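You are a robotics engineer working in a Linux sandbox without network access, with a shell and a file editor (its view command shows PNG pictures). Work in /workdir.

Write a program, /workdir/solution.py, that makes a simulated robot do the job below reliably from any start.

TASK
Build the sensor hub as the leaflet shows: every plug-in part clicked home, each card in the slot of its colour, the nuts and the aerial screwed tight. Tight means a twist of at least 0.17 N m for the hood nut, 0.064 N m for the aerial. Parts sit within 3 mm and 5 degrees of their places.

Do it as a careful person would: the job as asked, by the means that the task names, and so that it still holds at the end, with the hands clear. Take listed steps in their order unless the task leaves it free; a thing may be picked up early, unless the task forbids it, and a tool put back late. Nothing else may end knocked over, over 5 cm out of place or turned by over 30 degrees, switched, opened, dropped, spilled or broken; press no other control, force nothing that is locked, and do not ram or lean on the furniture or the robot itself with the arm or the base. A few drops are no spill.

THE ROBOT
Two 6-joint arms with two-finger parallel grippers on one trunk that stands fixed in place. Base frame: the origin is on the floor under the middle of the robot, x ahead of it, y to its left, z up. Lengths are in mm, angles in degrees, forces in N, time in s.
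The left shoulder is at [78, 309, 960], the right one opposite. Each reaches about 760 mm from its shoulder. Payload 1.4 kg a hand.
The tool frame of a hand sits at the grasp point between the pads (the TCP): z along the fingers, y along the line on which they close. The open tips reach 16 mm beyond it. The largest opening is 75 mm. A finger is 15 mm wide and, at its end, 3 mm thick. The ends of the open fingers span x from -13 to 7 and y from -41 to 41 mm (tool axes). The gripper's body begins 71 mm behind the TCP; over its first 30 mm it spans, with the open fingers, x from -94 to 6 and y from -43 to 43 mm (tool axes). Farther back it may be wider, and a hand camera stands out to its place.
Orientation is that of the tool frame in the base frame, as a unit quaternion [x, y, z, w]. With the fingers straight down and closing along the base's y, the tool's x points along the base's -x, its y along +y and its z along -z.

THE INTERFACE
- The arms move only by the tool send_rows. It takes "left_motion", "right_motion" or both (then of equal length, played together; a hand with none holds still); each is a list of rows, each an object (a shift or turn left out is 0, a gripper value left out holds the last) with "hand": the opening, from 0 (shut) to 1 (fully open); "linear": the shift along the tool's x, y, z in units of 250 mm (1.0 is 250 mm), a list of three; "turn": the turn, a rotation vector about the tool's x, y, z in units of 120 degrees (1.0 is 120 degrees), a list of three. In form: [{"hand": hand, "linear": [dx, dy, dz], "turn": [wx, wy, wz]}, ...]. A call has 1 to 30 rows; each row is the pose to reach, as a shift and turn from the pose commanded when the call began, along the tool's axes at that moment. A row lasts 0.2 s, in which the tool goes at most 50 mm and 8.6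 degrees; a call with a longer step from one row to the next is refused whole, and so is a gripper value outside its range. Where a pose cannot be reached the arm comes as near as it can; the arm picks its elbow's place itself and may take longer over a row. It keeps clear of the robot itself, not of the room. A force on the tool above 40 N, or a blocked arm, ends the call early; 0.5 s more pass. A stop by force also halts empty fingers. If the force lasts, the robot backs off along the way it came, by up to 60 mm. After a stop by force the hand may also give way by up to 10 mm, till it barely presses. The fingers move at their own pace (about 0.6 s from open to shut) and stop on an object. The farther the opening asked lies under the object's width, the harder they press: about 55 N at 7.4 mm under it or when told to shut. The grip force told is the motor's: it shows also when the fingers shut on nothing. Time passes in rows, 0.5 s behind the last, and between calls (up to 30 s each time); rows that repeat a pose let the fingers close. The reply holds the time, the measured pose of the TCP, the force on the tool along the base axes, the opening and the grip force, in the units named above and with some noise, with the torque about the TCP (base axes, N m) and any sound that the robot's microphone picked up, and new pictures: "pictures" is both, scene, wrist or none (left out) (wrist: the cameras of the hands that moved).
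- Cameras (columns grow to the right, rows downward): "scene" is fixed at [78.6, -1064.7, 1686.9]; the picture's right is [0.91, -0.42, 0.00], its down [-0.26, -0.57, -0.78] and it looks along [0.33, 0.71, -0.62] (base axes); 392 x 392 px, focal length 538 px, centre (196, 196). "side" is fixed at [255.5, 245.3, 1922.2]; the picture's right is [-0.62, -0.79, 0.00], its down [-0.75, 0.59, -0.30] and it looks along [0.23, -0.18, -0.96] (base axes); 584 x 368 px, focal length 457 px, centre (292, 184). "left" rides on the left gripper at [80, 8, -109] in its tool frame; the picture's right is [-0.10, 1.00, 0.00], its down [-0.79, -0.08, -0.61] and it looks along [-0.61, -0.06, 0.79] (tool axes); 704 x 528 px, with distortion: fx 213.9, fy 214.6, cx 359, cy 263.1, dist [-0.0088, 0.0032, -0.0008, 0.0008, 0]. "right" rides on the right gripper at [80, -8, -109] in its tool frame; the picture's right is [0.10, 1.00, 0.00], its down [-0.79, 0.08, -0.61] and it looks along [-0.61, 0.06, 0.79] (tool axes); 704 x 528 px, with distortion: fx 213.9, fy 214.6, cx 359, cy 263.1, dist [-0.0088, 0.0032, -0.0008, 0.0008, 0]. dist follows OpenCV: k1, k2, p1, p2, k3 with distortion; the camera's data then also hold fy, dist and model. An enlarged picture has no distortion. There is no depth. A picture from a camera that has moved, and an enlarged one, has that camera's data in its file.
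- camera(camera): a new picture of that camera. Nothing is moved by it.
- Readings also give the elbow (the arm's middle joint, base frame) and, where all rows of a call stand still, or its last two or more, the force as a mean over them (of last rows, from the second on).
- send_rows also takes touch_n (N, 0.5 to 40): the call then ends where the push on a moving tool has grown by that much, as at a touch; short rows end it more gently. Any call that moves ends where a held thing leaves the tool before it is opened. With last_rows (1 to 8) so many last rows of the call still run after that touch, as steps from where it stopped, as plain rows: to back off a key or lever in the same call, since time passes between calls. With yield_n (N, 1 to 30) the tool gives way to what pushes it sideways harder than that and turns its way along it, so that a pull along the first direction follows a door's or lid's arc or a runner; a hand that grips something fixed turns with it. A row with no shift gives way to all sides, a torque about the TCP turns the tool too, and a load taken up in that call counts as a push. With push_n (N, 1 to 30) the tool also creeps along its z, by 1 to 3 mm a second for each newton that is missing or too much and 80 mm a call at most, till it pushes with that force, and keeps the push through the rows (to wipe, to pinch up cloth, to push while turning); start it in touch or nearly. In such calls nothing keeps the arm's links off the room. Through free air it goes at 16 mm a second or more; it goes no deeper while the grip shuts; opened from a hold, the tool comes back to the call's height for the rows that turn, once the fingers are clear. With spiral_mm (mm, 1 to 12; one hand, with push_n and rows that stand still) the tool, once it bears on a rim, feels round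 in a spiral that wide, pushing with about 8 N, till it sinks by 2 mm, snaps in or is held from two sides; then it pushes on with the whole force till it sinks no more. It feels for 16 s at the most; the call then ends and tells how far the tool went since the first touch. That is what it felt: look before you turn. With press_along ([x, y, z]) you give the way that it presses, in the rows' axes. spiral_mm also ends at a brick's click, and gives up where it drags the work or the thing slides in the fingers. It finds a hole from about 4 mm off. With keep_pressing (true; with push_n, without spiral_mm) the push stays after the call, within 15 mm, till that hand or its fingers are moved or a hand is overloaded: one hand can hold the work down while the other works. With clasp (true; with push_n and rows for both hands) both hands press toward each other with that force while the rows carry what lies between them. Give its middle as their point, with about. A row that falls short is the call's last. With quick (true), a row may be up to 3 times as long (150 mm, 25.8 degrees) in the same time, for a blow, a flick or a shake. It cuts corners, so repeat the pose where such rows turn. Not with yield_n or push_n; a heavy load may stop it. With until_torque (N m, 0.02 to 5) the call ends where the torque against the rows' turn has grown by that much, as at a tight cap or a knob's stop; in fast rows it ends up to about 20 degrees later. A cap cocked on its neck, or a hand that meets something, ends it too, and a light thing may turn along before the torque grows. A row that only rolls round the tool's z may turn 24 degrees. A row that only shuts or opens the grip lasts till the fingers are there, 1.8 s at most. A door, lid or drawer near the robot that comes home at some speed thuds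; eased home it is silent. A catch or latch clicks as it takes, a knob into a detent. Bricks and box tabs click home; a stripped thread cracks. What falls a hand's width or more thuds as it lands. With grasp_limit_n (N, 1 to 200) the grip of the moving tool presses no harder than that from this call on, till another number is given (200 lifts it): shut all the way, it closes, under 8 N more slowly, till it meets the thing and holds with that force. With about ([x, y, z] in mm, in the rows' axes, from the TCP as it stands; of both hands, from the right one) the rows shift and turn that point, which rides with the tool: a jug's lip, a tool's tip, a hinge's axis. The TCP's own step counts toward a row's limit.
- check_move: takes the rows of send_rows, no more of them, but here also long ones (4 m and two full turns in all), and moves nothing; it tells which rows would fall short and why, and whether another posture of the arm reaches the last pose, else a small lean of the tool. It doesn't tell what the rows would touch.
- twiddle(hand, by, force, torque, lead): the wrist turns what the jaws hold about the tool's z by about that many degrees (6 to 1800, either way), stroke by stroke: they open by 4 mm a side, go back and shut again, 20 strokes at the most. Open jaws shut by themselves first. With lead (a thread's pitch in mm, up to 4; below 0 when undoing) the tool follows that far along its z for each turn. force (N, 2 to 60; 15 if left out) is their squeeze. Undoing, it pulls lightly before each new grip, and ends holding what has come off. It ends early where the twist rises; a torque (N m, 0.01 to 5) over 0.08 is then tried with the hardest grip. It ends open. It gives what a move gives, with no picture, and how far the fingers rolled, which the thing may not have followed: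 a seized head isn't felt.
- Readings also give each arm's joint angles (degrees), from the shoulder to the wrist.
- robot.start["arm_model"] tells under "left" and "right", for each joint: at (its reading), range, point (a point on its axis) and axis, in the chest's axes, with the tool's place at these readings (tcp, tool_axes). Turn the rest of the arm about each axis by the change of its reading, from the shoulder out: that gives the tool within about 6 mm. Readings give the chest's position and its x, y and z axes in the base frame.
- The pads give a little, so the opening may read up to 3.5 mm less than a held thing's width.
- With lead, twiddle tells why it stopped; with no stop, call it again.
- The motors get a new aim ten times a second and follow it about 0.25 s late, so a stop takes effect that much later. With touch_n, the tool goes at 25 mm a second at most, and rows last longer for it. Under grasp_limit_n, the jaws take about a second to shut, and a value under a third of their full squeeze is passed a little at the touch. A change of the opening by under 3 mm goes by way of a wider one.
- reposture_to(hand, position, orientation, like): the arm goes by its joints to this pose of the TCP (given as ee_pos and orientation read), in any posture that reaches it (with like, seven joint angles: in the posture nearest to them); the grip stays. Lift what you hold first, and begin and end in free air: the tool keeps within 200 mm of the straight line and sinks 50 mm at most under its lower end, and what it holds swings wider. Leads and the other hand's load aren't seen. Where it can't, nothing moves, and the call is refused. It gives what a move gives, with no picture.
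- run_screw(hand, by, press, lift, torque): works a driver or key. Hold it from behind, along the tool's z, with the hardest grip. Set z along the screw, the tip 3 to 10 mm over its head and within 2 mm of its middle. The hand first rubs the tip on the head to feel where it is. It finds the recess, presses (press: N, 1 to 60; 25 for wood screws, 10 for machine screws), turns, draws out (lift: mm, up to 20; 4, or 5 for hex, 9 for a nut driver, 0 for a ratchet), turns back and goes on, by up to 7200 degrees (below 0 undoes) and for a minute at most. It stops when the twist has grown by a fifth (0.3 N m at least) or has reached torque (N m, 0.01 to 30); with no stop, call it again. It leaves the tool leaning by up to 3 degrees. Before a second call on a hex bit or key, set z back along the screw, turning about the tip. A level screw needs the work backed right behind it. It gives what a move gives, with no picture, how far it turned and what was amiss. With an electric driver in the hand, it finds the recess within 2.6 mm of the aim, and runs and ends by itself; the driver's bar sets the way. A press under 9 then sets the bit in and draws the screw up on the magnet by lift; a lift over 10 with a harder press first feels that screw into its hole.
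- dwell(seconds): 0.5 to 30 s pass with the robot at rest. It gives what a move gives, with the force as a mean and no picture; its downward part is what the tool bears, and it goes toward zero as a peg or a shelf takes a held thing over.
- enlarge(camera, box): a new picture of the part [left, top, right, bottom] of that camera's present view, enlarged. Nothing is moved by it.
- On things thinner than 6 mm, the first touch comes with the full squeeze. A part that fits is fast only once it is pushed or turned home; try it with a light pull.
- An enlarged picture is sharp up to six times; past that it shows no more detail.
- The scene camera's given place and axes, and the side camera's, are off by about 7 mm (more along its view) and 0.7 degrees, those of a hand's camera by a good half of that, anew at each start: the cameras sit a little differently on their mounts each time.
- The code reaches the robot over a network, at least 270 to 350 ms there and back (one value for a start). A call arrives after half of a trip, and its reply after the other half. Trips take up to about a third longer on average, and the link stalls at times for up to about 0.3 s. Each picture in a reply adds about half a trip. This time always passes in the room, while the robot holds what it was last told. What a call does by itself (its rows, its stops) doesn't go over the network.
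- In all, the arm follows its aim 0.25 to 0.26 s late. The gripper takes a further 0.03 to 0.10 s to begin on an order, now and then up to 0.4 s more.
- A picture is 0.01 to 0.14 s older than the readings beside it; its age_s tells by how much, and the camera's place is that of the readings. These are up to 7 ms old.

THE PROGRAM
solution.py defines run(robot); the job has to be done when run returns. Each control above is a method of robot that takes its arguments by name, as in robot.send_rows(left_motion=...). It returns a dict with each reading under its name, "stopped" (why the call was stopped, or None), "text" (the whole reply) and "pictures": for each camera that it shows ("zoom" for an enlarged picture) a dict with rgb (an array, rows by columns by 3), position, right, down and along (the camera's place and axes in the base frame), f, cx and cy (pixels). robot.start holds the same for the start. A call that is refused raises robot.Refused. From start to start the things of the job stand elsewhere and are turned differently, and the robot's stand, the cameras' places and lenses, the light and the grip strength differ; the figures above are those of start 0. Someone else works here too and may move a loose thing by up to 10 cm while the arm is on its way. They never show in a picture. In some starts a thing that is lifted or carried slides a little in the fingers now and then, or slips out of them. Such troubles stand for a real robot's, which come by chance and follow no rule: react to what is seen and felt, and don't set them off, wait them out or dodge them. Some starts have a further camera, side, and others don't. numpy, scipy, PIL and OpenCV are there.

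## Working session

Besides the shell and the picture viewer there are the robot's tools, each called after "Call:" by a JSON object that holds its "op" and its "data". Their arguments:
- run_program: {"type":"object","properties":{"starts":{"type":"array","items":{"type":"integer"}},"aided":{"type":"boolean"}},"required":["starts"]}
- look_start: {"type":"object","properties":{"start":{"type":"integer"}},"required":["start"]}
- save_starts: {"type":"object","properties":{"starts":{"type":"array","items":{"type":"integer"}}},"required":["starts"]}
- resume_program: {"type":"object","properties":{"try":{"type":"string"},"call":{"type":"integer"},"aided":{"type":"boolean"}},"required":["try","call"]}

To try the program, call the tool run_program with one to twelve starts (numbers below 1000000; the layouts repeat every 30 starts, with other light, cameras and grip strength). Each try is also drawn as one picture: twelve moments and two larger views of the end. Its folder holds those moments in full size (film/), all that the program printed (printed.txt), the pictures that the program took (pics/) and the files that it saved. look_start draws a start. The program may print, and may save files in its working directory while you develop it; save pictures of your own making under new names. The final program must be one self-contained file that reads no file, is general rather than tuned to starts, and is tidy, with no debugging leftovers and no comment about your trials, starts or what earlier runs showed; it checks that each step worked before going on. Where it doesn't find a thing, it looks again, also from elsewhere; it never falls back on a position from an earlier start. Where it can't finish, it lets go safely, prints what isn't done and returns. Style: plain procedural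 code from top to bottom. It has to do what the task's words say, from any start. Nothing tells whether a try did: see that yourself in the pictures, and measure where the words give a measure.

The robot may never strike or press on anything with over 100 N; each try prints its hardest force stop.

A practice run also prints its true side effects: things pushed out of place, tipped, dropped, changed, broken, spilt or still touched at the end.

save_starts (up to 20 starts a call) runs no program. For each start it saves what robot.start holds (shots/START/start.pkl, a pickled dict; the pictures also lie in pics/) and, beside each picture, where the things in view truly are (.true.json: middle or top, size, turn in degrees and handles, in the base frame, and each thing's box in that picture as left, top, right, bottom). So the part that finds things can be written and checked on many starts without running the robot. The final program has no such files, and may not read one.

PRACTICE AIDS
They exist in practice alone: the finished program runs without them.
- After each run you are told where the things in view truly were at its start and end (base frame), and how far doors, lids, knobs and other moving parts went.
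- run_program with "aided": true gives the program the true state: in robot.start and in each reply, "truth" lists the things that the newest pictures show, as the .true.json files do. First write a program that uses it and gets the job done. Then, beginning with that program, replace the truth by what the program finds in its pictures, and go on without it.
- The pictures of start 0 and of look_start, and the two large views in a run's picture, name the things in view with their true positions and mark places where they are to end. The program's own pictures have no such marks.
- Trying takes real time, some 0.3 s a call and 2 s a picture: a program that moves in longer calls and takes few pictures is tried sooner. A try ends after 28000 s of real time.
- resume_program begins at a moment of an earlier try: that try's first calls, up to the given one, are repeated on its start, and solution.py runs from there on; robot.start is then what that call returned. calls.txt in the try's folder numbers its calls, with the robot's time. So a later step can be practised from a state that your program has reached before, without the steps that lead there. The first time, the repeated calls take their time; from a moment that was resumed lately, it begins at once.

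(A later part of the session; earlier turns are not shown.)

```bash
cd /workdir && cat src/i_find.py
```

```text
# ---------------------------------------------------------------- finding the things

# Per material: the range of hue (degrees), of saturation, and of brightness against the table's.
LOOKS = {'pcb': (135, 175, 0.3, 1, 0.1, 3), 'hood': (195, 235, 0.3, 1, 0.1, 3), 'gold': (33, 58, 0.45, 1, 0.35, 3),
         'blue': (200, 235, 0.4, 1, 0.25, 3), 'yellow': (33, 62, 0.27, 1, 0.45, 3), 'red': (-18, 10, 0.25, 1, 0.25, 3),
         'orange': (11, 36, 0.45, 1, 0.35, 3), 'purple': (-105, -60, 0.25, 1, 0.2, 3), 'green': (100, 148, 0.28, 1, 0.25, 3),
         'cream': (25, 70, 0.11, 0.45, 0.55, 3), 'black': (-180, 360, 0, 0.45, 0, 0.6)}
MAIN = {'board': 'pcb', 'hood': 'hood', 'relay': 'orange', 'fuse': 'purple', 'terminal': 'green', 'flex': 'cream',
        'aerial': 'black', 'nut': 'black', **{colour: colour for colour in CARDS}}
BIG = ('chassis', 'board', 'hood')
RAISED = {'board': 5, 'aerial': 3}
WIDE = (152, 0, 566, 310.5)
SURVEY = [(480, 50, 960, -15, 24), (330, 50, 975, -20, 2), (350, 260, 975, -5, -2), (530, 270, 960, -5, 22),
          (500, 470, 960, 10, 20), (350, 490, 975, 15, 1)]
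SECOND_SURVEY = [(430, -40, 980, -50, 15), (300, 130, 960, 30, -10), (330, 400, 960, -40, -5), (560, 130, 920, 10, 35),
                 (580, 380, 920, -25, 35), (330, 600, 960, -10, 0)]
GRID = np.stack(np.meshgrid(np.arange(150, 950, 4.0), np.arange(-800, 800, 4.0), [TABLE], indexing='ij'), -1)[:, :, 0]


def grounded(kind, pose):
    """A thing's pose, turned like another, in which it touches the table."""
    pose = shift(*-apply(pose, MIDDLES[kind] * (1, 1, 0))) @ pose
    return shift(0, 0, -foot_of(kind, pose)) @ pose


def foot_of(kind, pose):
    """How high over the table a thing's lowest point is."""
    return apply(pose, CORNERS[kind])[:, 2].min() - TABLE


def perched(kind, pose):
    return kind not in BIG and foot_of(kind, pose) > 11


def resting_poses(kind):
    """The ways in which a thing can rest on the table, upright first."""
    turns = [turn(0, 0, 0)]
    if kind in CARDS:
        turns += [turn(0, side * angle, 0) for angle in (81, 62, 40, 100, 135) for side in (-1, 1)] + [turn(180, 0, 0)]
    elif kind in ('nut', 'aerial'):
        turns += [turn(0, 90, 0)]
    elif kind == 'hood':
        turns += [turn(-90, 0, 0), turn(90, 0, 0)]
    elif kind in SOCKETS:
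        turns += [turn(0, 90, 0), turn(0, -90, 0), turn(-90, 0, 0), turn(90, 0, 0), turn(180, 0, 0)]
    return [grounded(kind, pose) for pose in turns]


def on_level(picture, pixels, height, view=None):
    """Where the rays through the pixels meet a level plane."""
    camera = camera_pose(picture['hand'], picture['q']) if view is None else inv(view)
    ray = rays(picture, pixels) @ camera[:3, :3].T
    return camera[:3, 3] + ray * (height - camera[2, 3]) / np.minimum(ray[..., 2:], -0.05)


def pixels_of(picture, points):
    return project(picture, apply(inv(camera_pose(picture['hand'], picture['q'])), points))


def hues(picture):
    """Hue, saturation and brightness, with the table's colour taken as a grey of brightness 1."""
    image = cv2.GaussianBlur(np.asarray(picture['rgb'], np.float32), (0, 0), 0.8)
    spots = pixels_of(picture, GRID[55:150:2, 90:330:2])
    inside = in_frame(picture, spots)
    table = np.median(sample(image, spots)[inside] if inside.sum() > 20 else image.reshape(-1, 3), 0)
    return cv2.cvtColor(image / table.astype(np.float32), cv2.COLOR_RGB2HSV)


def blobs(colours, material):
    """The convex hulls of the patches that have a material's colour."""
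    low, high, pale, deep, dark, light = LOOKS[material]
    hue, saturation, brightness = np.moveaxis(colours, -1, 0)
    mask = ((hue - low) % 360 < high - low) & (saturation >= pale) & (saturation <= deep) & (brightness > dark) & (brightness < light)
    mask = cv2.morphologyEx(mask.astype(np.uint8), cv2.MORPH_OPEN, np.ones((2, 2), np.uint8))
    mask = cv2.morphologyEx(mask, cv2.MORPH_CLOSE, np.ones((3, 3), np.uint8))
    return [cv2.convexHull(c).astype(np.float32)[:, 0] for c in cv2.findContours(mask, cv2.RETR_EXTERNAL, cv2.CHAIN_APPROX_SIMPLE)[0]
            if cv2.contourArea(c) > 12]


def centroid(polygon):
    moments = cv2.moments(polygon)
    return vec(moments['m10'], moments['m01']) / max(moments['m00'], 1e-6)


def stands_free(colours, hull):
    """Whether mostly bare table lies round a patch."""
    middle = centroid(hull)
    ring = np.concatenate([np.linspace(a, b, int(norm(a - b) / 2) + 1) for a, b in zip(hull, np.roll(hull, 1, 0))])
    _, saturation, brightness = sample(colours, (ring + 6 * unit(ring - middle))[None])[0].T
    return ((saturation < 0.1) & (brightness > 0.6)).mean() > 0.4


def covering(picture, view, points, pose, hull):
    """Shifts a pose on its level till its points' outline lies on a patch. Gives how well they overlap, and the pose."""
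    height, width = picture['rgb'].shape[:2]
    border, area = np.float32([(0, 0), (width, 0), (width, height), (0, height)]), cv2.contourArea(hull)
    middle = apply(pose, points.mean(0))
    target = on_level(picture, centroid(hull), middle[2], view)
    pose = shift(*target - middle) @ pose
    for _ in range(3):
        drawn = cv2.convexHull(project(picture, apply(view @ pose, points)).astype(np.float32))
        shown, part = cv2.intersectConvexConvex(drawn, border)
        if shown < 0.6 * cv2.contourArea(drawn) or not 0.3 < shown / area < 3:
            return -1 * (not 0.15 < shown / area < 6), pose
        pose = shift(*target - on_level(picture, centroid(part), middle[2], view)) @ pose
    common = cv2.intersectConvexConvex(part, hull)[0]
    return common / (area + shown - common), pose


def silhouette_poses(picture, kind, hull, rise=0):
    """The poses in which a thing's main colour best covers a patch, resting on the table or that much higher."""
    points = np.concatenate([body['points'] for body in SHAPES[kind] if MATERIALS[body['material']] == MAIN[kind]])
    view, options = inv(camera_pose(picture['hand'], picture['q'])), []
    for number, rest in enumerate(resting_poses(kind)):
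        rest = shift(0, 0, rise or RAISED.get(kind, 0)) @ rest
        if covering(picture, view, points, rest, hull)[0] >= 0:
            yaws = range(0, 1 if kind in ('nut', 'aerial') and number == 0 else 360, 12)
            ranked = [covering(picture, view, points, turn(0, 0, yaw) @ rest, hull) for yaw in yaws]
            peaks = maximum_filter1d([overlap for overlap, _ in ranked], 5, mode='wrap')
            options += [(overlap + 0.15 * (number == 0 and kind not in CARDS), overlap, pose)
                        for (overlap, pose), peak in zip(ranked, peaks) if overlap == peak > 0.55]
    options = [option[1:] for option in sorted(options, key=lambda option: -option[0])[:12]]
    if kind in CARDS or rise:
        for step in (12, 12, 8, 8, 4, 4):
            tips = [shift(*MIDDLES[kind]) @ turn(*step * way) @ shift(*-MIDDLES[kind]) for way in np.vstack([np.eye(3), -np.eye(3)])]
            options = [max([option] + [covering(picture, view, points, option[1] @ tip, hull) for tip in tips], key=first) for option in options]
    return [pose for _, pose in options]


def standoff_poses(picture, colours):
    """The chassis's poses that put most of its brass standoffs on brass-coloured spots."""
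    spots = np.array([on_level(picture, centroid(hull), TABLE + PLATE + 5)[:2] @ (1, 1j) for hull in blobs(colours, 'gold')
                      if cv2.contourArea(hull) < 500])
    pattern, options = np.array(STANDOFFS) @ (1, 1j), []
    for (a, b), (c, d) in itertools.product(itertools.combinations(spots, 2), itertools.permutations(pattern, 2)):
        if abs(c - d) > 100 and abs(abs(a - b) / abs(c - d) - 1) < 0.12:
            rate = (b - a) / (d - c)
            misses = np.abs((a + rate * (pattern - c))[:, None] - spots).min(1)
            middle = a - rate * c
            options.append((np.clip(misses, 0, 12).sum(), upright(middle.real, middle.imag, TABLE, np.degrees(np.angle(rate)))))
    best = [pose for miss, pose in sorted(options, key=first)[:1] if miss < 42]
    return best + [pose @ turn(0, 0, 180) for pose in best]


def slot_poses(picture, colours):
    """The board's poses that put its blue, yellow and red slots on a row of patches of these colours."""
    spots = [[on_level(picture, centroid(hull), TABLE + 14)[:2] @ (1, 1j) for hull in blobs(colours, colour)
              if cv2.contourArea(hull) > 200] for colour in CARDS]
    rows = [(abs(abs(red - blue) - 56) + abs(blue + red - 2 * yellow), (blue + yellow + red) / 3, red - blue)
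            for blue, yellow, red in itertools.product(*spots)]
    return [upright(middle.real, middle.imag, TABLE + 12, np.degrees(np.angle(way)) + extra) @ inv(shift(*PLACES['yellow'][0], 0))
            for miss, middle, way in sorted(rows, key=first)[:1] if miss < 25 for extra in (0, -8, 8)]


def looseness(kind, pose):
    """How far a thing that rests somewhere may be from one of its resting poses."""
    if perched(kind, pose):
        return vec(10, 10, 6, 15, 15, 15)
    return vec(10, 10, 4, 10, 10, 10) if kind in CARDS + BIG[1:] else vec(10, 10, 2, 2, 2, 10) if kind == 'aerial' \
        else vec(10, 10, 0.4, 0.3, 0.3, 10)


def best_match(picture, thing, poses):
    """Fits a thing to a picture from each of the poses. Gives the best fit's score, its pose as seen, and where it began."""
    kind, others, fits = thing['kind'], scenery(picture, thing), [(0, None, None)]
    camera, rates = linearised(lambda: camera_pose(picture['hand'], picture['q']), SLOTS[picture['hand']])
    doubt = np.sqrt(np.diag(rates @ WORLD['spread'] @ rates.T))
    for pose in poses:
        slack = np.hypot(looseness(kind, pose), vec(0, 0, 3 + doubt[:3].max(), *[1.5 + doubt[3:].max()] * 2, 0))
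        axes, guess = np.kron(np.eye(2), pose[:3, :3]), inv(camera) @ pose
        search = (20 if kind in BIG else 8) * picture['f'] / guess[2, 3]
        seen, share, _, _ = fit(picture, SHAPES[kind], guess, axes.T @ np.diag(slack ** 2) @ axes, others, search)
        fits.append((support(picture, SHAPES[kind], seen, others) * (share > 0.6), seen, pose))
    return max(fits, key=first)


def recognise(picture, thing, poses):
    """Adopts the best of the fits from these poses, if it is a good one. A plug or nut is tried standing first."""
    kind = thing['kind']
    standing = [pose for pose in poses if lean_of(pose) < 1 or kind in CARDS or perched(kind, pose)]
    score, seen, rest = best_match(picture, thing, standing)
    if score < 12 and len(standing) < len(poses) and 'bench' in WORLD:
        lying = best_match(picture, thing, [pose for pose in poses if lean_of(pose) >= 1])
        score, seen, rest = lying if lying[0] > 1.5 * max(score, 10) else (score, seen, rest)
    if score < 8:
        return False
    if thing['found']:
        return register(picture, thing, 0.6, 40, seen)
    pose = camera_pose(picture['hand'], picture['q']) @ seen
    middle = apply(pose, MIDDLES[kind])
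    if kind not in CARDS + BIG[1:] and not perched(kind, rest):
        pose = upright(*middle, yaw_of(pose @ inv(rest))) @ shift(*-apply(rest, MIDDLES[kind])) @ rest
    level = middle[2] + (foot_of(kind, rest) if perched(kind, rest) else RAISED.get(kind, 0)) - foot_of(kind, pose)
    pose = shift(*on_level(picture, pixels_of(picture, middle), level) - middle) @ pose
    if any(norm(apply(pose, MIDDLES[kind]) - place_of(other)) < 20 for other in things_of(kind) if other['found'] and not other['home']):
        return False
    thing['elusive'] = 'anchor' in thing and norm(apply(pose, MIDDLES[kind]) - place_of(thing)) < 10
    set_pose(thing, pose, looseness(kind, pose) * (3, 3, 1, 1, 1, 1))
    thing['found'] = register(picture, thing, 0.6, 30, seen)
    return thing['found']


def corners_of(thing):
    return apply(pose_of(thing), CORNERS[thing['kind']])


def big_poses(picture, colours, kind):
    if kind == 'chassis':
        return standoff_poses(picture, colours)
    hulls = sorted(blobs(colours, MAIN[kind]), key=cv2.contourArea)[-2:]
    return slot_poses(picture, colours) * (kind == 'board') + [pose for hull in hulls for pose in silhouette_poses(picture, kind, hull)[:6]]


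def shows_bare(picture, colours, thing):
    """Whether a picture shows nothing but bare table where a thing should be."""
    pixels = pixels_of(picture, place_of(thing) + 7 * np.array(list(itertools.product((-1, 0, 1), repeat=3))))
    _, saturation, brightness = sample(colours, pixels[None])[0].T
    return (in_frame(picture, pixels) & (saturation < 0.08) & (np.abs(brightness - 1) < 0.25)).all()


def hidden_by(picture, materials, margin):
    """The pixels, with a margin, that show the hands' and the known things' bodies of these materials."""
    mask = np.zeros(picture['rgb'].shape[:2], np.uint8)
    for shape, pose in scenery(picture):
        for body in shape:
            corners = apply(pose, body['points'])
            if corners[:, 2].min() > 5 and MATERIALS[body['material']] in materials:
                cv2.fillConvexPoly(mask, cv2.convexHull(project(picture, corners).astype(np.int32)), 1)
    return cv2.dilate(mask, np.ones((2 * margin + 1,) * 2, np.uint8))


def patches(picture, colours, kind):
    """The patches that may show a small part on the table or fallen on the hub, each with the height of what it lies on."""
    for hull in blobs(colours, MAIN[kind]):
        if stands_free(colours, hull) and np.isinf(cast(picture, scenery(picture), centroid(hull)[None])[0][0]):
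            yield hull, 0
    if 'bench' in WORLD:
        decks = [(base, pose_of(the(base)) @ shift(0, 0, top)) for base, top in (('hood', LID), ('board', 4), ('chassis', PLATE))
                 if base == 'chassis' or the(base)['home']]
        for hull in blobs(np.where(hidden_by(picture, (MAIN[kind], 'finger'), 2)[..., None], np.float32((0, 0, 1)), colours), MAIN[kind]):
            yield from [(hull, deck[2, 3] - TABLE) for base, deck in decks
                        if (abs(apply(inv(deck), on_level(picture, centroid(hull), deck[2, 3] + 6))) < CORNERS[base].max(0) + 5).all()][:1]


def discover(hand):
    """Looks over what the hand's camera sees, and takes a closer look at whatever may be a missing thing."""
    picture = enlarged(hand, WIDE)
    colours = hues(picture)
    for thing in sorted(things_of(*BIG), key=lambda thing: not thing['found']):
        if not thing['found'] or (in_frame(picture, pixels_of(picture, corners_of(thing))).mean() > 0.7
                                  and not register(picture, thing, 0.65, 30) and not thing['hand']):
            recognise(picture, thing, big_poses(picture, colours, thing['kind']))
    if the('chassis')['found']:
        WORLD.setdefault('back', place_of(the('chassis'))[0] + 240)
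    for thing in known():
        if thing['kind'] not in BIG and not thing['home'] and not thing['hand'] and shows_bare(picture, colours, thing):
            lose(thing)
    for kind in [kind for kind in MAIN if kind not in BIG and not all(thing['found'] for thing in things_of(kind))]:
        for hull, rise in patches(picture, colours, kind):
            missing = [thing for thing in things_of(kind) if not thing['found']]
            place = on_level(picture, centroid(hull), TABLE + rise + (6 if kind in CARDS + ('flex',) else MIDDLES[kind][2]))
            if (missing and place[0] < WORLD.get('back', 750) and in_frame(picture, hull).all()
                    and all(norm((place_of(other) - place)[:2]) > 14 for other in known() if other['kind'] not in BIG and not other['home'])
                    and (poses := silhouette_poses(picture, kind, hull, rise))
                    and not recognise(snap(hand, apply(poses[0], CORNERS[kind]), 15), missing[0], poses)):
                WORLD['suspects'].append((kind, place))
    return picture


def confirm(hand, thing):
    """Takes a close look at a loose thing, to see that it is still there and which way round. Else it counts as lost.

    One that was missed like this before, and then found again in the same place, is taken to be there."""
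    picture, pose, middle = snap(hand, corners_of(thing), 18), pose_of(thing), shift(*MIDDLES[thing['kind']])
    score, seen, _ = best_match(picture, thing, [pose])
    if thing['kind'] not in SYMMETRY:
        rival, turned, other = best_match(picture, thing, [pose @ middle @ turn(0, 0, 180) @ inv(middle)])
        if rival > max((1.4 if thing['kind'] == 'flex' else 1.05) * score + 2, 8):
            set_pose(thing, other, looseness(thing['kind'], pose))
            score, seen = rival, turned
    if score > 5 and not register(picture, thing, 0.55, 25, seen):
        loosen(thing, looseness(thing['kind'], pose))
        score *= register(picture, thing, 0.55, 40, seen)
    if score <= 5 and not thing['elusive']:
        lose(thing)
    return thing['found']


def lose(thing):
    WORLD['suspects'].append((thing['kind'], place_of(thing)))
    WORLD['lost'] = True
    if thing['hand']:
        ARMS[thing['hand']]['held'] = None
    thing.update(found=False, hand=None, home=None)


def survey(done, views=SURVEY):
    """Looks over the bench from one place after another, until done() holds. Gives the pictures."""
    pictures = []
    for hand, side in SIDE.items():
        for number, (x, y, z, yaw, tilt) in enumerate(views):
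            if ARMS[hand]['held'] is None and not done():
                travel(hand, shift(x, side * y, z) @ pointing(side * yaw, tilt), 25 if number == 2 else 75)
                if number in (1, 2):
                    find_fingers(hand)
                pictures.append(discover(hand))
    return pictures


def look_round(kinds, done):
    """Looks from two sides at the places where things of these kinds were last seen or may have been glimpsed."""
    suspects, visited = [place for kind, place in WORLD['suspects'][::-1] if kind in kinds], []
    WORLD['suspects'] = [suspect for suspect in WORLD['suspects'] if suspect[0] not in kinds]
    for place in suspects:
        if len(visited) < 4 and all(norm((place - other)[:2]) > 60 for other in visited):
            visited.append(place)
            hand = 'left' if place[1] > 0 else 'right'
            outward = np.degrees(np.arctan2(*(place - shoulder(hand)[:3, 3])[1::-1]))
            for aside in (-35, 35):
                pose = None if done() or ARMS[hand]['held'] else viewpoint(hand, vec(*place[:2], TABLE), 290, 25, outward + aside)
                if pose is not None:
                    travel(hand, pose, 75)
                    discover(hand)


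def look_for_lost():
    """If something has gone missing, looks for it before anything is put on top of it."""
    if WORLD.pop('lost', False):
        look_round([thing['kind'] for thing in THINGS if not thing['found']], lambda: len(known()) == len(THINGS))


def search(kind):
    """Looks for a loose thing of a kind, from more and more places. Tells whether one is known then."""
    def done():
        return any(thing['found'] and not thing['home'] for thing in things_of(kind))
    for views in ([], SURVEY, SECOND_SURVEY):
        survey(done, views)
        look_round([kind], done)
    return done()


# ---------------------------------------------------------------- room on the bench

def cells_of(points):
    cells = np.rint((points[..., :2] - GRID[0, 0, :2]) / 4).astype(int)
    return np.clip(cells[..., 0], 0, GRID.shape[0] - 1), np.clip(cells[..., 1], 0, GRID.shape[1] - 1)


def footprints(outlines):
    """The cells of the grid that lie under any of some sets of points."""
    mask = np.zeros(GRID.shape[:2], np.uint8)
    for points in outlines:
        cv2.fillConvexPoly(mask, cv2.convexHull(np.stack(cells_of(points)[::-1], 1).astype(np.int32)), 1)
    return mask > 0


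def distance_from(mask):
    return 4 * cv2.distanceTransform((~mask).astype(np.uint8), cv2.DIST_L2, 5)


def map_table(pictures):
    """Finds the cells of the grid where the bench would be bare, were all parts taken away, and the leaflet that leans behind them."""
    bare, busy = np.zeros((2,) + GRID.shape[:2])
    for picture in pictures:
        colours, pixels = hues(picture), pixels_of(picture, GRID)
        light = cv2.GaussianBlur(np.log(colours[..., 2] + 0.05), (0, 0), 0.8)
        edges = cv2.morphologyEx(light, cv2.MORPH_GRADIENT, np.ones((3, 3), np.uint8))
        odd = cv2.dilate(((edges > 0.09) | (colours[..., 1] > 0.15) | (colours[..., 2] < 0.5)).astype(np.uint8), np.ones((3, 3), np.uint8))
        seen = in_frame(picture, pixels) & (sample(hidden_by(picture, MATERIALS, 9), pixels) == 0)
        bare += seen & (sample(odd, pixels) == 0)
        busy += seen & (sample(odd, pixels) > 0)
    parts = distance_from(footprints(corners_of(thing) for thing in known() if thing['kind'] not in RAISED))
    hub = distance_from(footprints(corners_of(thing) for thing in known() if thing['kind'] in ('chassis', 'hood')))
    free = (bare > 1.5 * busy) | ((parts < 35) & (busy == 0)) | (hub < 10)
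    _, labels, sizes, _ = cv2.connectedComponentsWithStats((~free).astype(np.uint8))
    free |= (sizes[labels, cv2.CC_STAT_AREA] < 70) & (parts < 45)
    for thing in known():
        if thing['kind'] in RAISED:
            free &= distance_from(footprints([corners_of(thing)])) > (12 if thing['kind'] == 'board' else 28)
    labels = cv2.connectedComponents((distance_from(~free) > 6).astype(np.uint8), connectivity=4)[1]
    WORLD['bench'] = distance_from(labels == np.bincount(labels[(hub < 100) & (labels > 0)]).argmax()) < 6
    behind = np.flatnonzero(np.abs(GRID[0, :, 1] - place_of(the('chassis'))[1]) < 250)[::2]
    foot = GRID[-1 - WORLD['bench'][::-1, behind].argmax(0), behind]
    WORLD['leaflet'] = np.concatenate([foot + (4 + height / 4, 0, height) for height in range(0, 320, 10)])
```

```bash
cd /workdir && cat src/k_handle.py
```

```text
# ---------------------------------------------------------------- picking up and putting down

def holding(hand):
    """Whether the fingers still have their thing between them. If not, it counts as lost."""
    arm = ARMS[hand]
    if arm['held'] is not None and arm['width'] < min(3, arm['gripped'] / 2):
        lose(arm['held'])
    return arm['held'] is not None


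def see_held(picture, thing, least=0.5):
    """Corrects the pose of a held thing by a picture. A good view also finds it after it has visibly slid in the fingers."""
    if register(picture, thing, least, 20):
        return True
    big, before = thing['kind'] in BIG, {key: WORLD[key].copy() for key in ('state', 'spread')}
    ends, expected = np.outer((0, 2), MIDDLES[thing['kind']]), seen_from(picture, thing)
    slid = np.kron(np.eye(2), inv(own_pose(thing))[:3, :3]) * ((3, 0.5, 3, 0.5, 4, 0.5) if big else (4, 0.5, 4, 1, 8, 1))
    WORLD['spread'][np.ix_(thing['slots'], thing['slots'])] += slid @ slid.T
    seen = register(picture, thing, least + 0.17, 40)
    moved = project(picture, apply(seen_from(picture, thing), ends)) - project(picture, apply(expected, ends))
    if not seen or (not big and np.abs(moved).max() * expected[2, 3] / picture['f'] < 1.5):
        WORLD.update(before)
    return seen


def turn_aside(thing, hold, width):
    """Closing askew, the fingers turn a thing till it is as wide as they stand. Gives the grasp that has come of that."""
    pose, block = pose_of(thing), block_of(HOLDS[thing['kind']], pose_of(thing))
    for angle in sorted(range(-60, 61, 3), key=abs):
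        spin = shift(*block.mean(0)) @ turn(0, 0, angle) @ shift(*-block.mean(0))
        if np.ptp(apply(spin, block) @ (pose @ hold['pose'])[:3, 1]) < width + 3:
            set_pose(thing, spin @ pose, np.zeros(6))
            return hold if abs(angle) < 8 else {**hold, 'pose': inv(spin @ pose) @ pose @ hold['pose'], 'width': width}
    return hold


def close_on(hand, thing, hold):
    """Shuts the fingers on a thing. Tells whether they stopped at its width."""
    grip(hand, 0)
    width = ARMS[hand]['width']
    if not (width > (1.5 if thing['kind'] == 'flex' else 5) if hold['use'] == 'rough' else abs(width + 1 - hold['width']) < 3.5):
        return False
    if hold['use'] == 'rough' and thing['kind'] in BIG:
        hold = turn_aside(thing, hold, width)
    off = twist(inv(tool_pose(hand)) @ pose_of(thing) @ hold['pose']) * (1, 0, 1, 0, 1, 0)
    set_pose(thing, tool_pose(hand) @ from_twist(off) @ inv(hold['pose']), np.zeros(6), hand)
    slack = np.kron(np.eye(2), hold['pose'][:3, :3]) * (1, 0.4, 1, 0.7, 1.5, 0.7) * (2 if thing['kind'] in CARDS else 1)
    lever = np.eye(6)
    lever[:3, 3:] = np.cross(apply(hold['pose'], vec(0, 0, 12)), np.radians(np.eye(3))).T
    WORLD['spread'][np.ix_(thing['slots'], thing['slots'])] = lever @ slack @ slack.T @ lever.T
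    ARMS[hand].update(held=thing, gripped=width, hold=hold)
    return True


def let_go(hand):
    """Opens the fingers as far as there is room, and lifts them off the thing."""
    arm, thing = ARMS[hand], ARMS[hand]['held']
    width, cloud = max(arm['gripped'], arm['hold']['width']), obstacles()
    spare = next((spare for spare in (14, 10, 7) if clearance(gripper(min(75, width + spare)), tool_pose(hand), cloud) > 2), 4)
    set_pose(thing, pose_of(thing), (2, 2, 2, 2, 2, 3))
    arm['held'] = None
    play({hand: [resting(hand)] * 3}, width + spare)
    slide(hand, raised(tool_pose(hand), 45))


def feel_bench(hand, pose):
    """If there is room, goes on from a pose till the open fingers touch the bench, which tells how high the tool truly is.

    A touch at quite another height casts doubt on how far the fingertips are from the camera."""
    tips = np.array([(x, side * ARMS[hand]['width'] / 2, 16) for x in (-7, 6) for side in (-1, 1)])
    points = apply(pose, tips)
    lowest, drop = np.argmin(points[:, 2]), points[:, 2].min() - TABLE
    if drop > 16 or not WORLD['bench'][cells_of(points)].all() or clearance(gripper(ARMS[hand]['width']), raised(pose, -drop), obstacles(), 3) < 2:
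        return False
    if bear(hand, raised(pose, -drop - 5), points[lowest], 0.5):
        tip, rates = linearised(lambda: tool_pose(hand) @ shift(*tips[lowest]), SLOTS[hand])
        if not correct(tip[2:3, :3] @ rates[:3], vec(TABLE - 0.7 - tip[2, 3]), np.full((1, 1), 0.8 ** 2), 12):
            slots, farther = SLOTS[hand][[12, 14, 21, 23]], vec(-1.1, 1.7, 1.1, -1.7)
            WORLD['spread'][np.ix_(slots, slots)] += np.outer(farther, farther)
    return True


def pick(hand, thing, hold):
    """Takes a thing with a grasp, unless it turns out to lie differently. Tells whether it is in the hand."""
    def tool(height):
        return raised(pose_of(thing) @ hold['pose'], height)
    planned, edgewise, hemmed = tool(0), hold['use'] == 'give', hemmed_in(thing)
    travel(hand, tool(55), hold['opening'])
    if not confirm(hand, thing):
        discover(hand)
        return False
    if norm(twist(inv(planned) @ tool(0)) * (1, 1, 1, 2, 2, 2)) > 30:
        return False
    settle(hand, tool(20), 3, 2)
    if not (observe(hand, thing) or confirm(hand, thing)) or (edgewise and hemmed_in(thing) and not hemmed):
        return False
    thing['failed'].append((hand, hold['pose']))
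    thing['elusive'] = False
    if not edgewise:
        feel_bench(hand, tool(0))
    settle(hand, tool(4 * edgewise), 1.5, 3)
    if edgewise and (hemmed or not feel_bench(hand, tool(0))):
        bear(hand, tool(-1), tool(0)[:3, 3], 0.5)
    sideways, height, _ = miss_of(hand, tool(0), tool(0)[:3, 3])
    if max(sideways, height) < 5.5 and not close_on(hand, thing, hold):
        grip(hand, hold['opening'])
        loosen(thing, looseness(thing['kind'], pose_of(thing)))
    slide(hand, raised(tool_pose(hand), 40))
    if holding(hand):
        thing['failed'].pop()
    return ARMS[hand]['held'] is not None


def put_down(hand, spot):
    """Sets the held thing down on the bench in a pose, and looks where it stands then."""
    thing, rough = ARMS[hand]['held'], ARMS[hand]['hold']['use'] == 'rough'

    def tool(height):
        return raised(spot @ inv(own_pose(thing)), height)
    travel(hand, tool(30))
    if holding(hand):
        if not rough:
            see_held(snap(hand, corners_of(thing), 15), thing)
        settle(hand, tool(8), 3, 1)
        bear(hand, tool(-2), spot[:3, 3], 0.5)
    if holding(hand):
        let_go(hand)
        thing['failed'] = []
        set_pose(thing, upright(*place_of(thing)[:2], 0, yaw_of(pose_of(thing) @ inv(spot))) @ shift(*-apply(spot, MIDDLES[thing['kind']])[:2], 0)
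                 @ spot, looseness(thing['kind'], spot))
        if rough and thing['kind'] not in SCREWED:
            lose(thing)
        if not (thing['found'] and confirm(hand, thing)):
            discover(hand)


def meeting_place(giver, takers):
    """Where in the air the other hand can best take the held card, and with which of the grasps (with their costs)."""
    taker, held, side = OTHER[giver], inv(own_pose(ARMS[giver]['held'])), SIDE[giver]
    turns = np.array([pointing(side * yaw, tilt) @ turn(0, 0, roll) for yaw in (-30, 0, 30, 60, 90)
                      for tilt in range(0, 91, 15) for roll in range(-120, 121, 20)])
    tools = np.concatenate([shift(x, side * y, 940) @ turns for x in (340, 400, 460) for y in (0, 80)])
    options, cloud = [], obstacles()
    for cost, hold in takers:
        giving = tools @ inv(hold['pose']) @ held
        apart = side * ((giving - tools) @ vec(-40, 0, -166, 1))[:, 1]
        costs = (cost + meeting_cost(held, hold) + reach_cost(giver, giving) + reach_cost(taker, tools) + reach_cost(taker, tools @ shift(0, 0, -50))
                 + np.maximum(0, 200 - apart) / 60 + (tools[:, 2, 2] + giving[:, 2, 2] + 2) ** 2)
        options += [(costs[i], giving[i], tools[i], hold) for i in np.argsort(costs)[:12] if costs[i] < np.inf]
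    for _, giving, taking, hold in sorted(options, key=first):
        if (min(clearance(gripper(75), pose, cloud) for pose in (giving, taking)) >= 20
                and clearance(WRIST, taking, arm_points(giver, joints_for(giver, giving))) > 10):
            return giving, hold
    return None, None


def hand_over(giver, job):
    """Passes a card that is held by its edges to the other hand, which takes its grip block."""
    taker, card, holds = OTHER[giver], ARMS[giver]['held'], fitting_grasps(job['kind'])
    see_held(snap(giver, corners_of(card), 15), card)
    costs = fitting_costs(job, holds)[HANDS.index(taker)]
    giving, hold = meeting_place(giver, [(costs[i], holds[i]) for i in np.argsort(costs)[:8] if costs[i] < np.inf])
    if giving is None:
        return False

    def tool(back):
        return pose_of(card) @ hold['pose'] @ shift(0, 0, -back)
    travel(giver, giving)
    if holding(giver):
        see_held(snap(giver, corners_of(card), 15), card)
        travel(taker, tool(60), hold['width'] + 16, alone=False)
    for back in (22, 0):
        if not holding(giver):
            return False
        see_held(snap(taker, corners_of(card), 25), card, 0.42)
        settle(taker, tool(back), 3 if back else 1.2, 3)
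    if not close_on(taker, card, hold):
        grip(taker, hold['width'] + 16)
        slide(taker, tool_pose(taker) @ shift(0, 0, -60))
        return False
    ARMS[giver]['held'] = None
    grip(giver, 75)
    slide(giver, tool_pose(giver) @ shift(0, 0, -70))
    return holding(taker)


def set_aside(hand):
    """Puts whatever the hand holds down on a free spot."""
    if holding(hand):
        thing, cloud = ARMS[hand]['held'], obstacles()
        rests = resting_poses(thing['kind'])[:3 if thing['kind'] in CARDS else 5] + [grounded('board', pose_of(thing))] * (thing is the('board'))
        spots, numbers, costs = spots_for(thing, rests)
        tools = spots @ inv(own_pose(thing))
        costs += reach_cost(hand, tools) + 10 * (tools[:, 2, 2] + 1) + 5 * ((numbers == 0) == (thing['kind'] in CARDS))
        for i in np.argsort(costs)[:600]:
            if costs[i] < np.inf and crowding(ARMS[hand]['width'] + 12, raised(tools[i], 2), cloud) < np.inf:
                return put_down(hand, spots[i])
        if len(spots):
            put_down(hand, spots[np.argmin(costs)])


def lying_in(outlines, thing):
    """The loose things, besides one, that lie in or beside an area."""
    near = distance_from(footprints(outlines)) < MARGIN
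    return [other for other in known(thing, the('chassis')) if not other['home'] and (near & footprints([corners_of(other)])).any()]


def shift_to(spot, hand, thing, hold):
    """Moves a thing to a spot on the bench. A large one first gets room made for it."""
    if thing['kind'] in BIG:
        clear_area([apply(spot, CORNERS[thing['kind']])], thing)
    if thing['found'] and not lying_in([apply(spot, CORNERS[thing['kind']])], thing) and pick(hand, thing, hold):
        if ARMS[hand]['hold'] is hold:
            put_down(hand, spot)
        set_aside(hand)


def move_away(in_the_way):
    """Moves parts to where they can be taken for their jobs later, until in_the_way() names none that can be moved."""
    for _ in range(24):
        look_for_lost()
        for thing in sorted(in_the_way(), key=lambda thing: (len(thing['failed']), thing['kind'] not in BIG)):
            jobs = [job for job in JOBS if job['kind'] == thing['kind']]
            cost, hand, hold, spot = plan(thing, min(jobs, key=lambda job: abs(place_of(thing)[1] / 5 + job['pose'][0, 3])), must_move=True)
            if np.isfinite(cost):
                shift_to(spot, hand, thing, hold)
                break
        else:
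            break


def clear_area(outlines, owner):
    """Moves the parts out of an area that a thing needs."""
    kept = WORLD['kept']
    WORLD['kept'] = kept + [points + MARGIN * unit(points - points.mean(0)) for points in outlines]
    move_away(lambda: lying_in(outlines, owner))
    WORLD['kept'] = kept


def make_way(thing):
    """Moves the parts that lie beside a thing, or between it and the nearer arm. Tells whether any was moved."""
    way = min(((shoulder(hand)[:3, 3] - place_of(thing)) * (1, 1, 0) for hand in HANDS), key=norm)
    lane = [apply(upright(*place_of(thing), np.degrees(np.arctan2(way[1], way[0]))), box((-25, 160), (-30, 30), (0, 1), 'table')['points'])]
    before = len(lying_in(lane, thing))
    clear_area(lane, thing)
    return len(lying_in(lane, thing)) < before


def raking(thing, lying, back, height):
    """The tool's pose, turned as given, with the fingertips just past the far edge of a thing's top, or so far back and up from there."""
    way, corners = unit(lying[:3, 2] * (1, 1, 0)), corners_of(thing)
    top = corners[corners[:, 2] > corners[:, 2].max() - 3]
    middle = top.mean(0)
    return shift(*middle + way * (((top - middle) @ way).max() + 6 - back) + (0, 0, 2 + height)) @ lying @ shift(0, 0, -16)


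def raking_turn(thing):
    """The hand and the turn of its tool that can best draw a thing in, with the gripper and the forearm clear of the others."""
    cloud, options = obstacles(thing), []
    for hand, yaw, tilt, roll in itertools.product(HANDS, range(-30, 31, 10), range(46, 71, 3), (-90, 90)):
        way = (place_of(thing) - shoulder(hand)[:3, 3])[:2]
        lying = pointing(np.degrees(np.arctan2(way[1], way[0])) + yaw, tilt) @ turn(0, 0, roll)
        if norm(way) > 630 and (cost := approach_cost(hand, raking(thing, lying, 0, 0))) < np.inf:
            options.append((cost + (tilt / 25) ** 2 + (yaw / 20) ** 2, hand, lying))
    others = cKDTree(cloud)
    for _, hand, lying in sorted(options, key=first):
        if all(clearance(gripper(0), raised(pose, 50), cloud + (0, 0, 50)) > 2 and others.query(link_points(hand, joints_for(hand, pose)))[0].min() > 12
               for pose in (raking(thing, lying, back, 0) for back in (0, 25, 50))):
            return hand, lying
    return None, None


def draw_nearer(thing):
    """Lays the shut fingers on their side over a small part that no grasp reaches, and draws it in. Tells whether it could try."""
    hand, lying = (None, None) if thing['kind'] in BIG + ('aerial',) else raking_turn(thing)
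    if hand is None:
        return False
    travel(hand, raking(thing, lying, 40, 55), 0)
    if confirm(hand, thing):
        for height in (22, 8):
            settle(hand, raking(thing, lying, 0, height), 2.5, 3)
            observe(hand, thing)
        point = apply(raking(thing, lying, 0, 0), vec(0, 0, 16))
        bear(hand, raking(thing, lying, 0, -2), point, 1.5)
        play({hand: leading(hand, line(hand, raking(thing, lying, 50, -2), step=10), 6) - 1.5 * yielding(hand, point)[:, 2]})
        slide(hand, raised(tool_pose(hand), 55))
        lose(thing)
    look_for_lost()
    return True


def out_of_reach():
    """The small parts that will be hard to take when their turn has come."""
    def cost(thing):
        cloud = hub_points(next(job for job in JOBS[::-1] if job['kind'] == thing['kind']))
        return picking_costs(thing, carrying_grasps(thing['kind'], pose_of(thing), 15), cloud).min()
    return [thing for thing in known() if thing['kind'] not in BIG + ('aerial',) and len(thing['failed']) < 3 and cost(thing) > 8]


def on_hub():
    """The small parts that lie loose on the hub."""
    return [thing for thing in lying_in([corners_of(the('chassis'))], None) if perched(thing['kind'], pose_of(thing)) and len(thing['failed']) < 6]


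def fetch(job):
    """Gets a part for a job into a hand, held so that it can go into its place. Gives that hand, or None."""
    for _ in range(18):
        move_away(lambda: [thing for thing in on_hub() if thing['kind'] != job['kind']])
        if not search(job['kind']):
            return None
        loose = [thing for thing in known() if thing['kind'] == job['kind'] and not thing['home']]
        fallen = [thing for thing in on_hub() if thing['kind'] == job['kind']]
        cost, hand, hold, spot, thing = min(((*plan(thing, job), thing) for thing in fallen or loose), key=first)
        if np.isinf(cost):
            if not (make_way(thing) or draw_nearer(thing)):
                lose(thing)
        elif spot is not None:
            shift_to(spot, hand, thing, hold)
        elif pick(hand, thing, hold):
            if hold['use'] == 'fit':
                return hand
            if hand_over(hand, job):
                return OTHER[hand]
            set_aside(hand)
    return None
```

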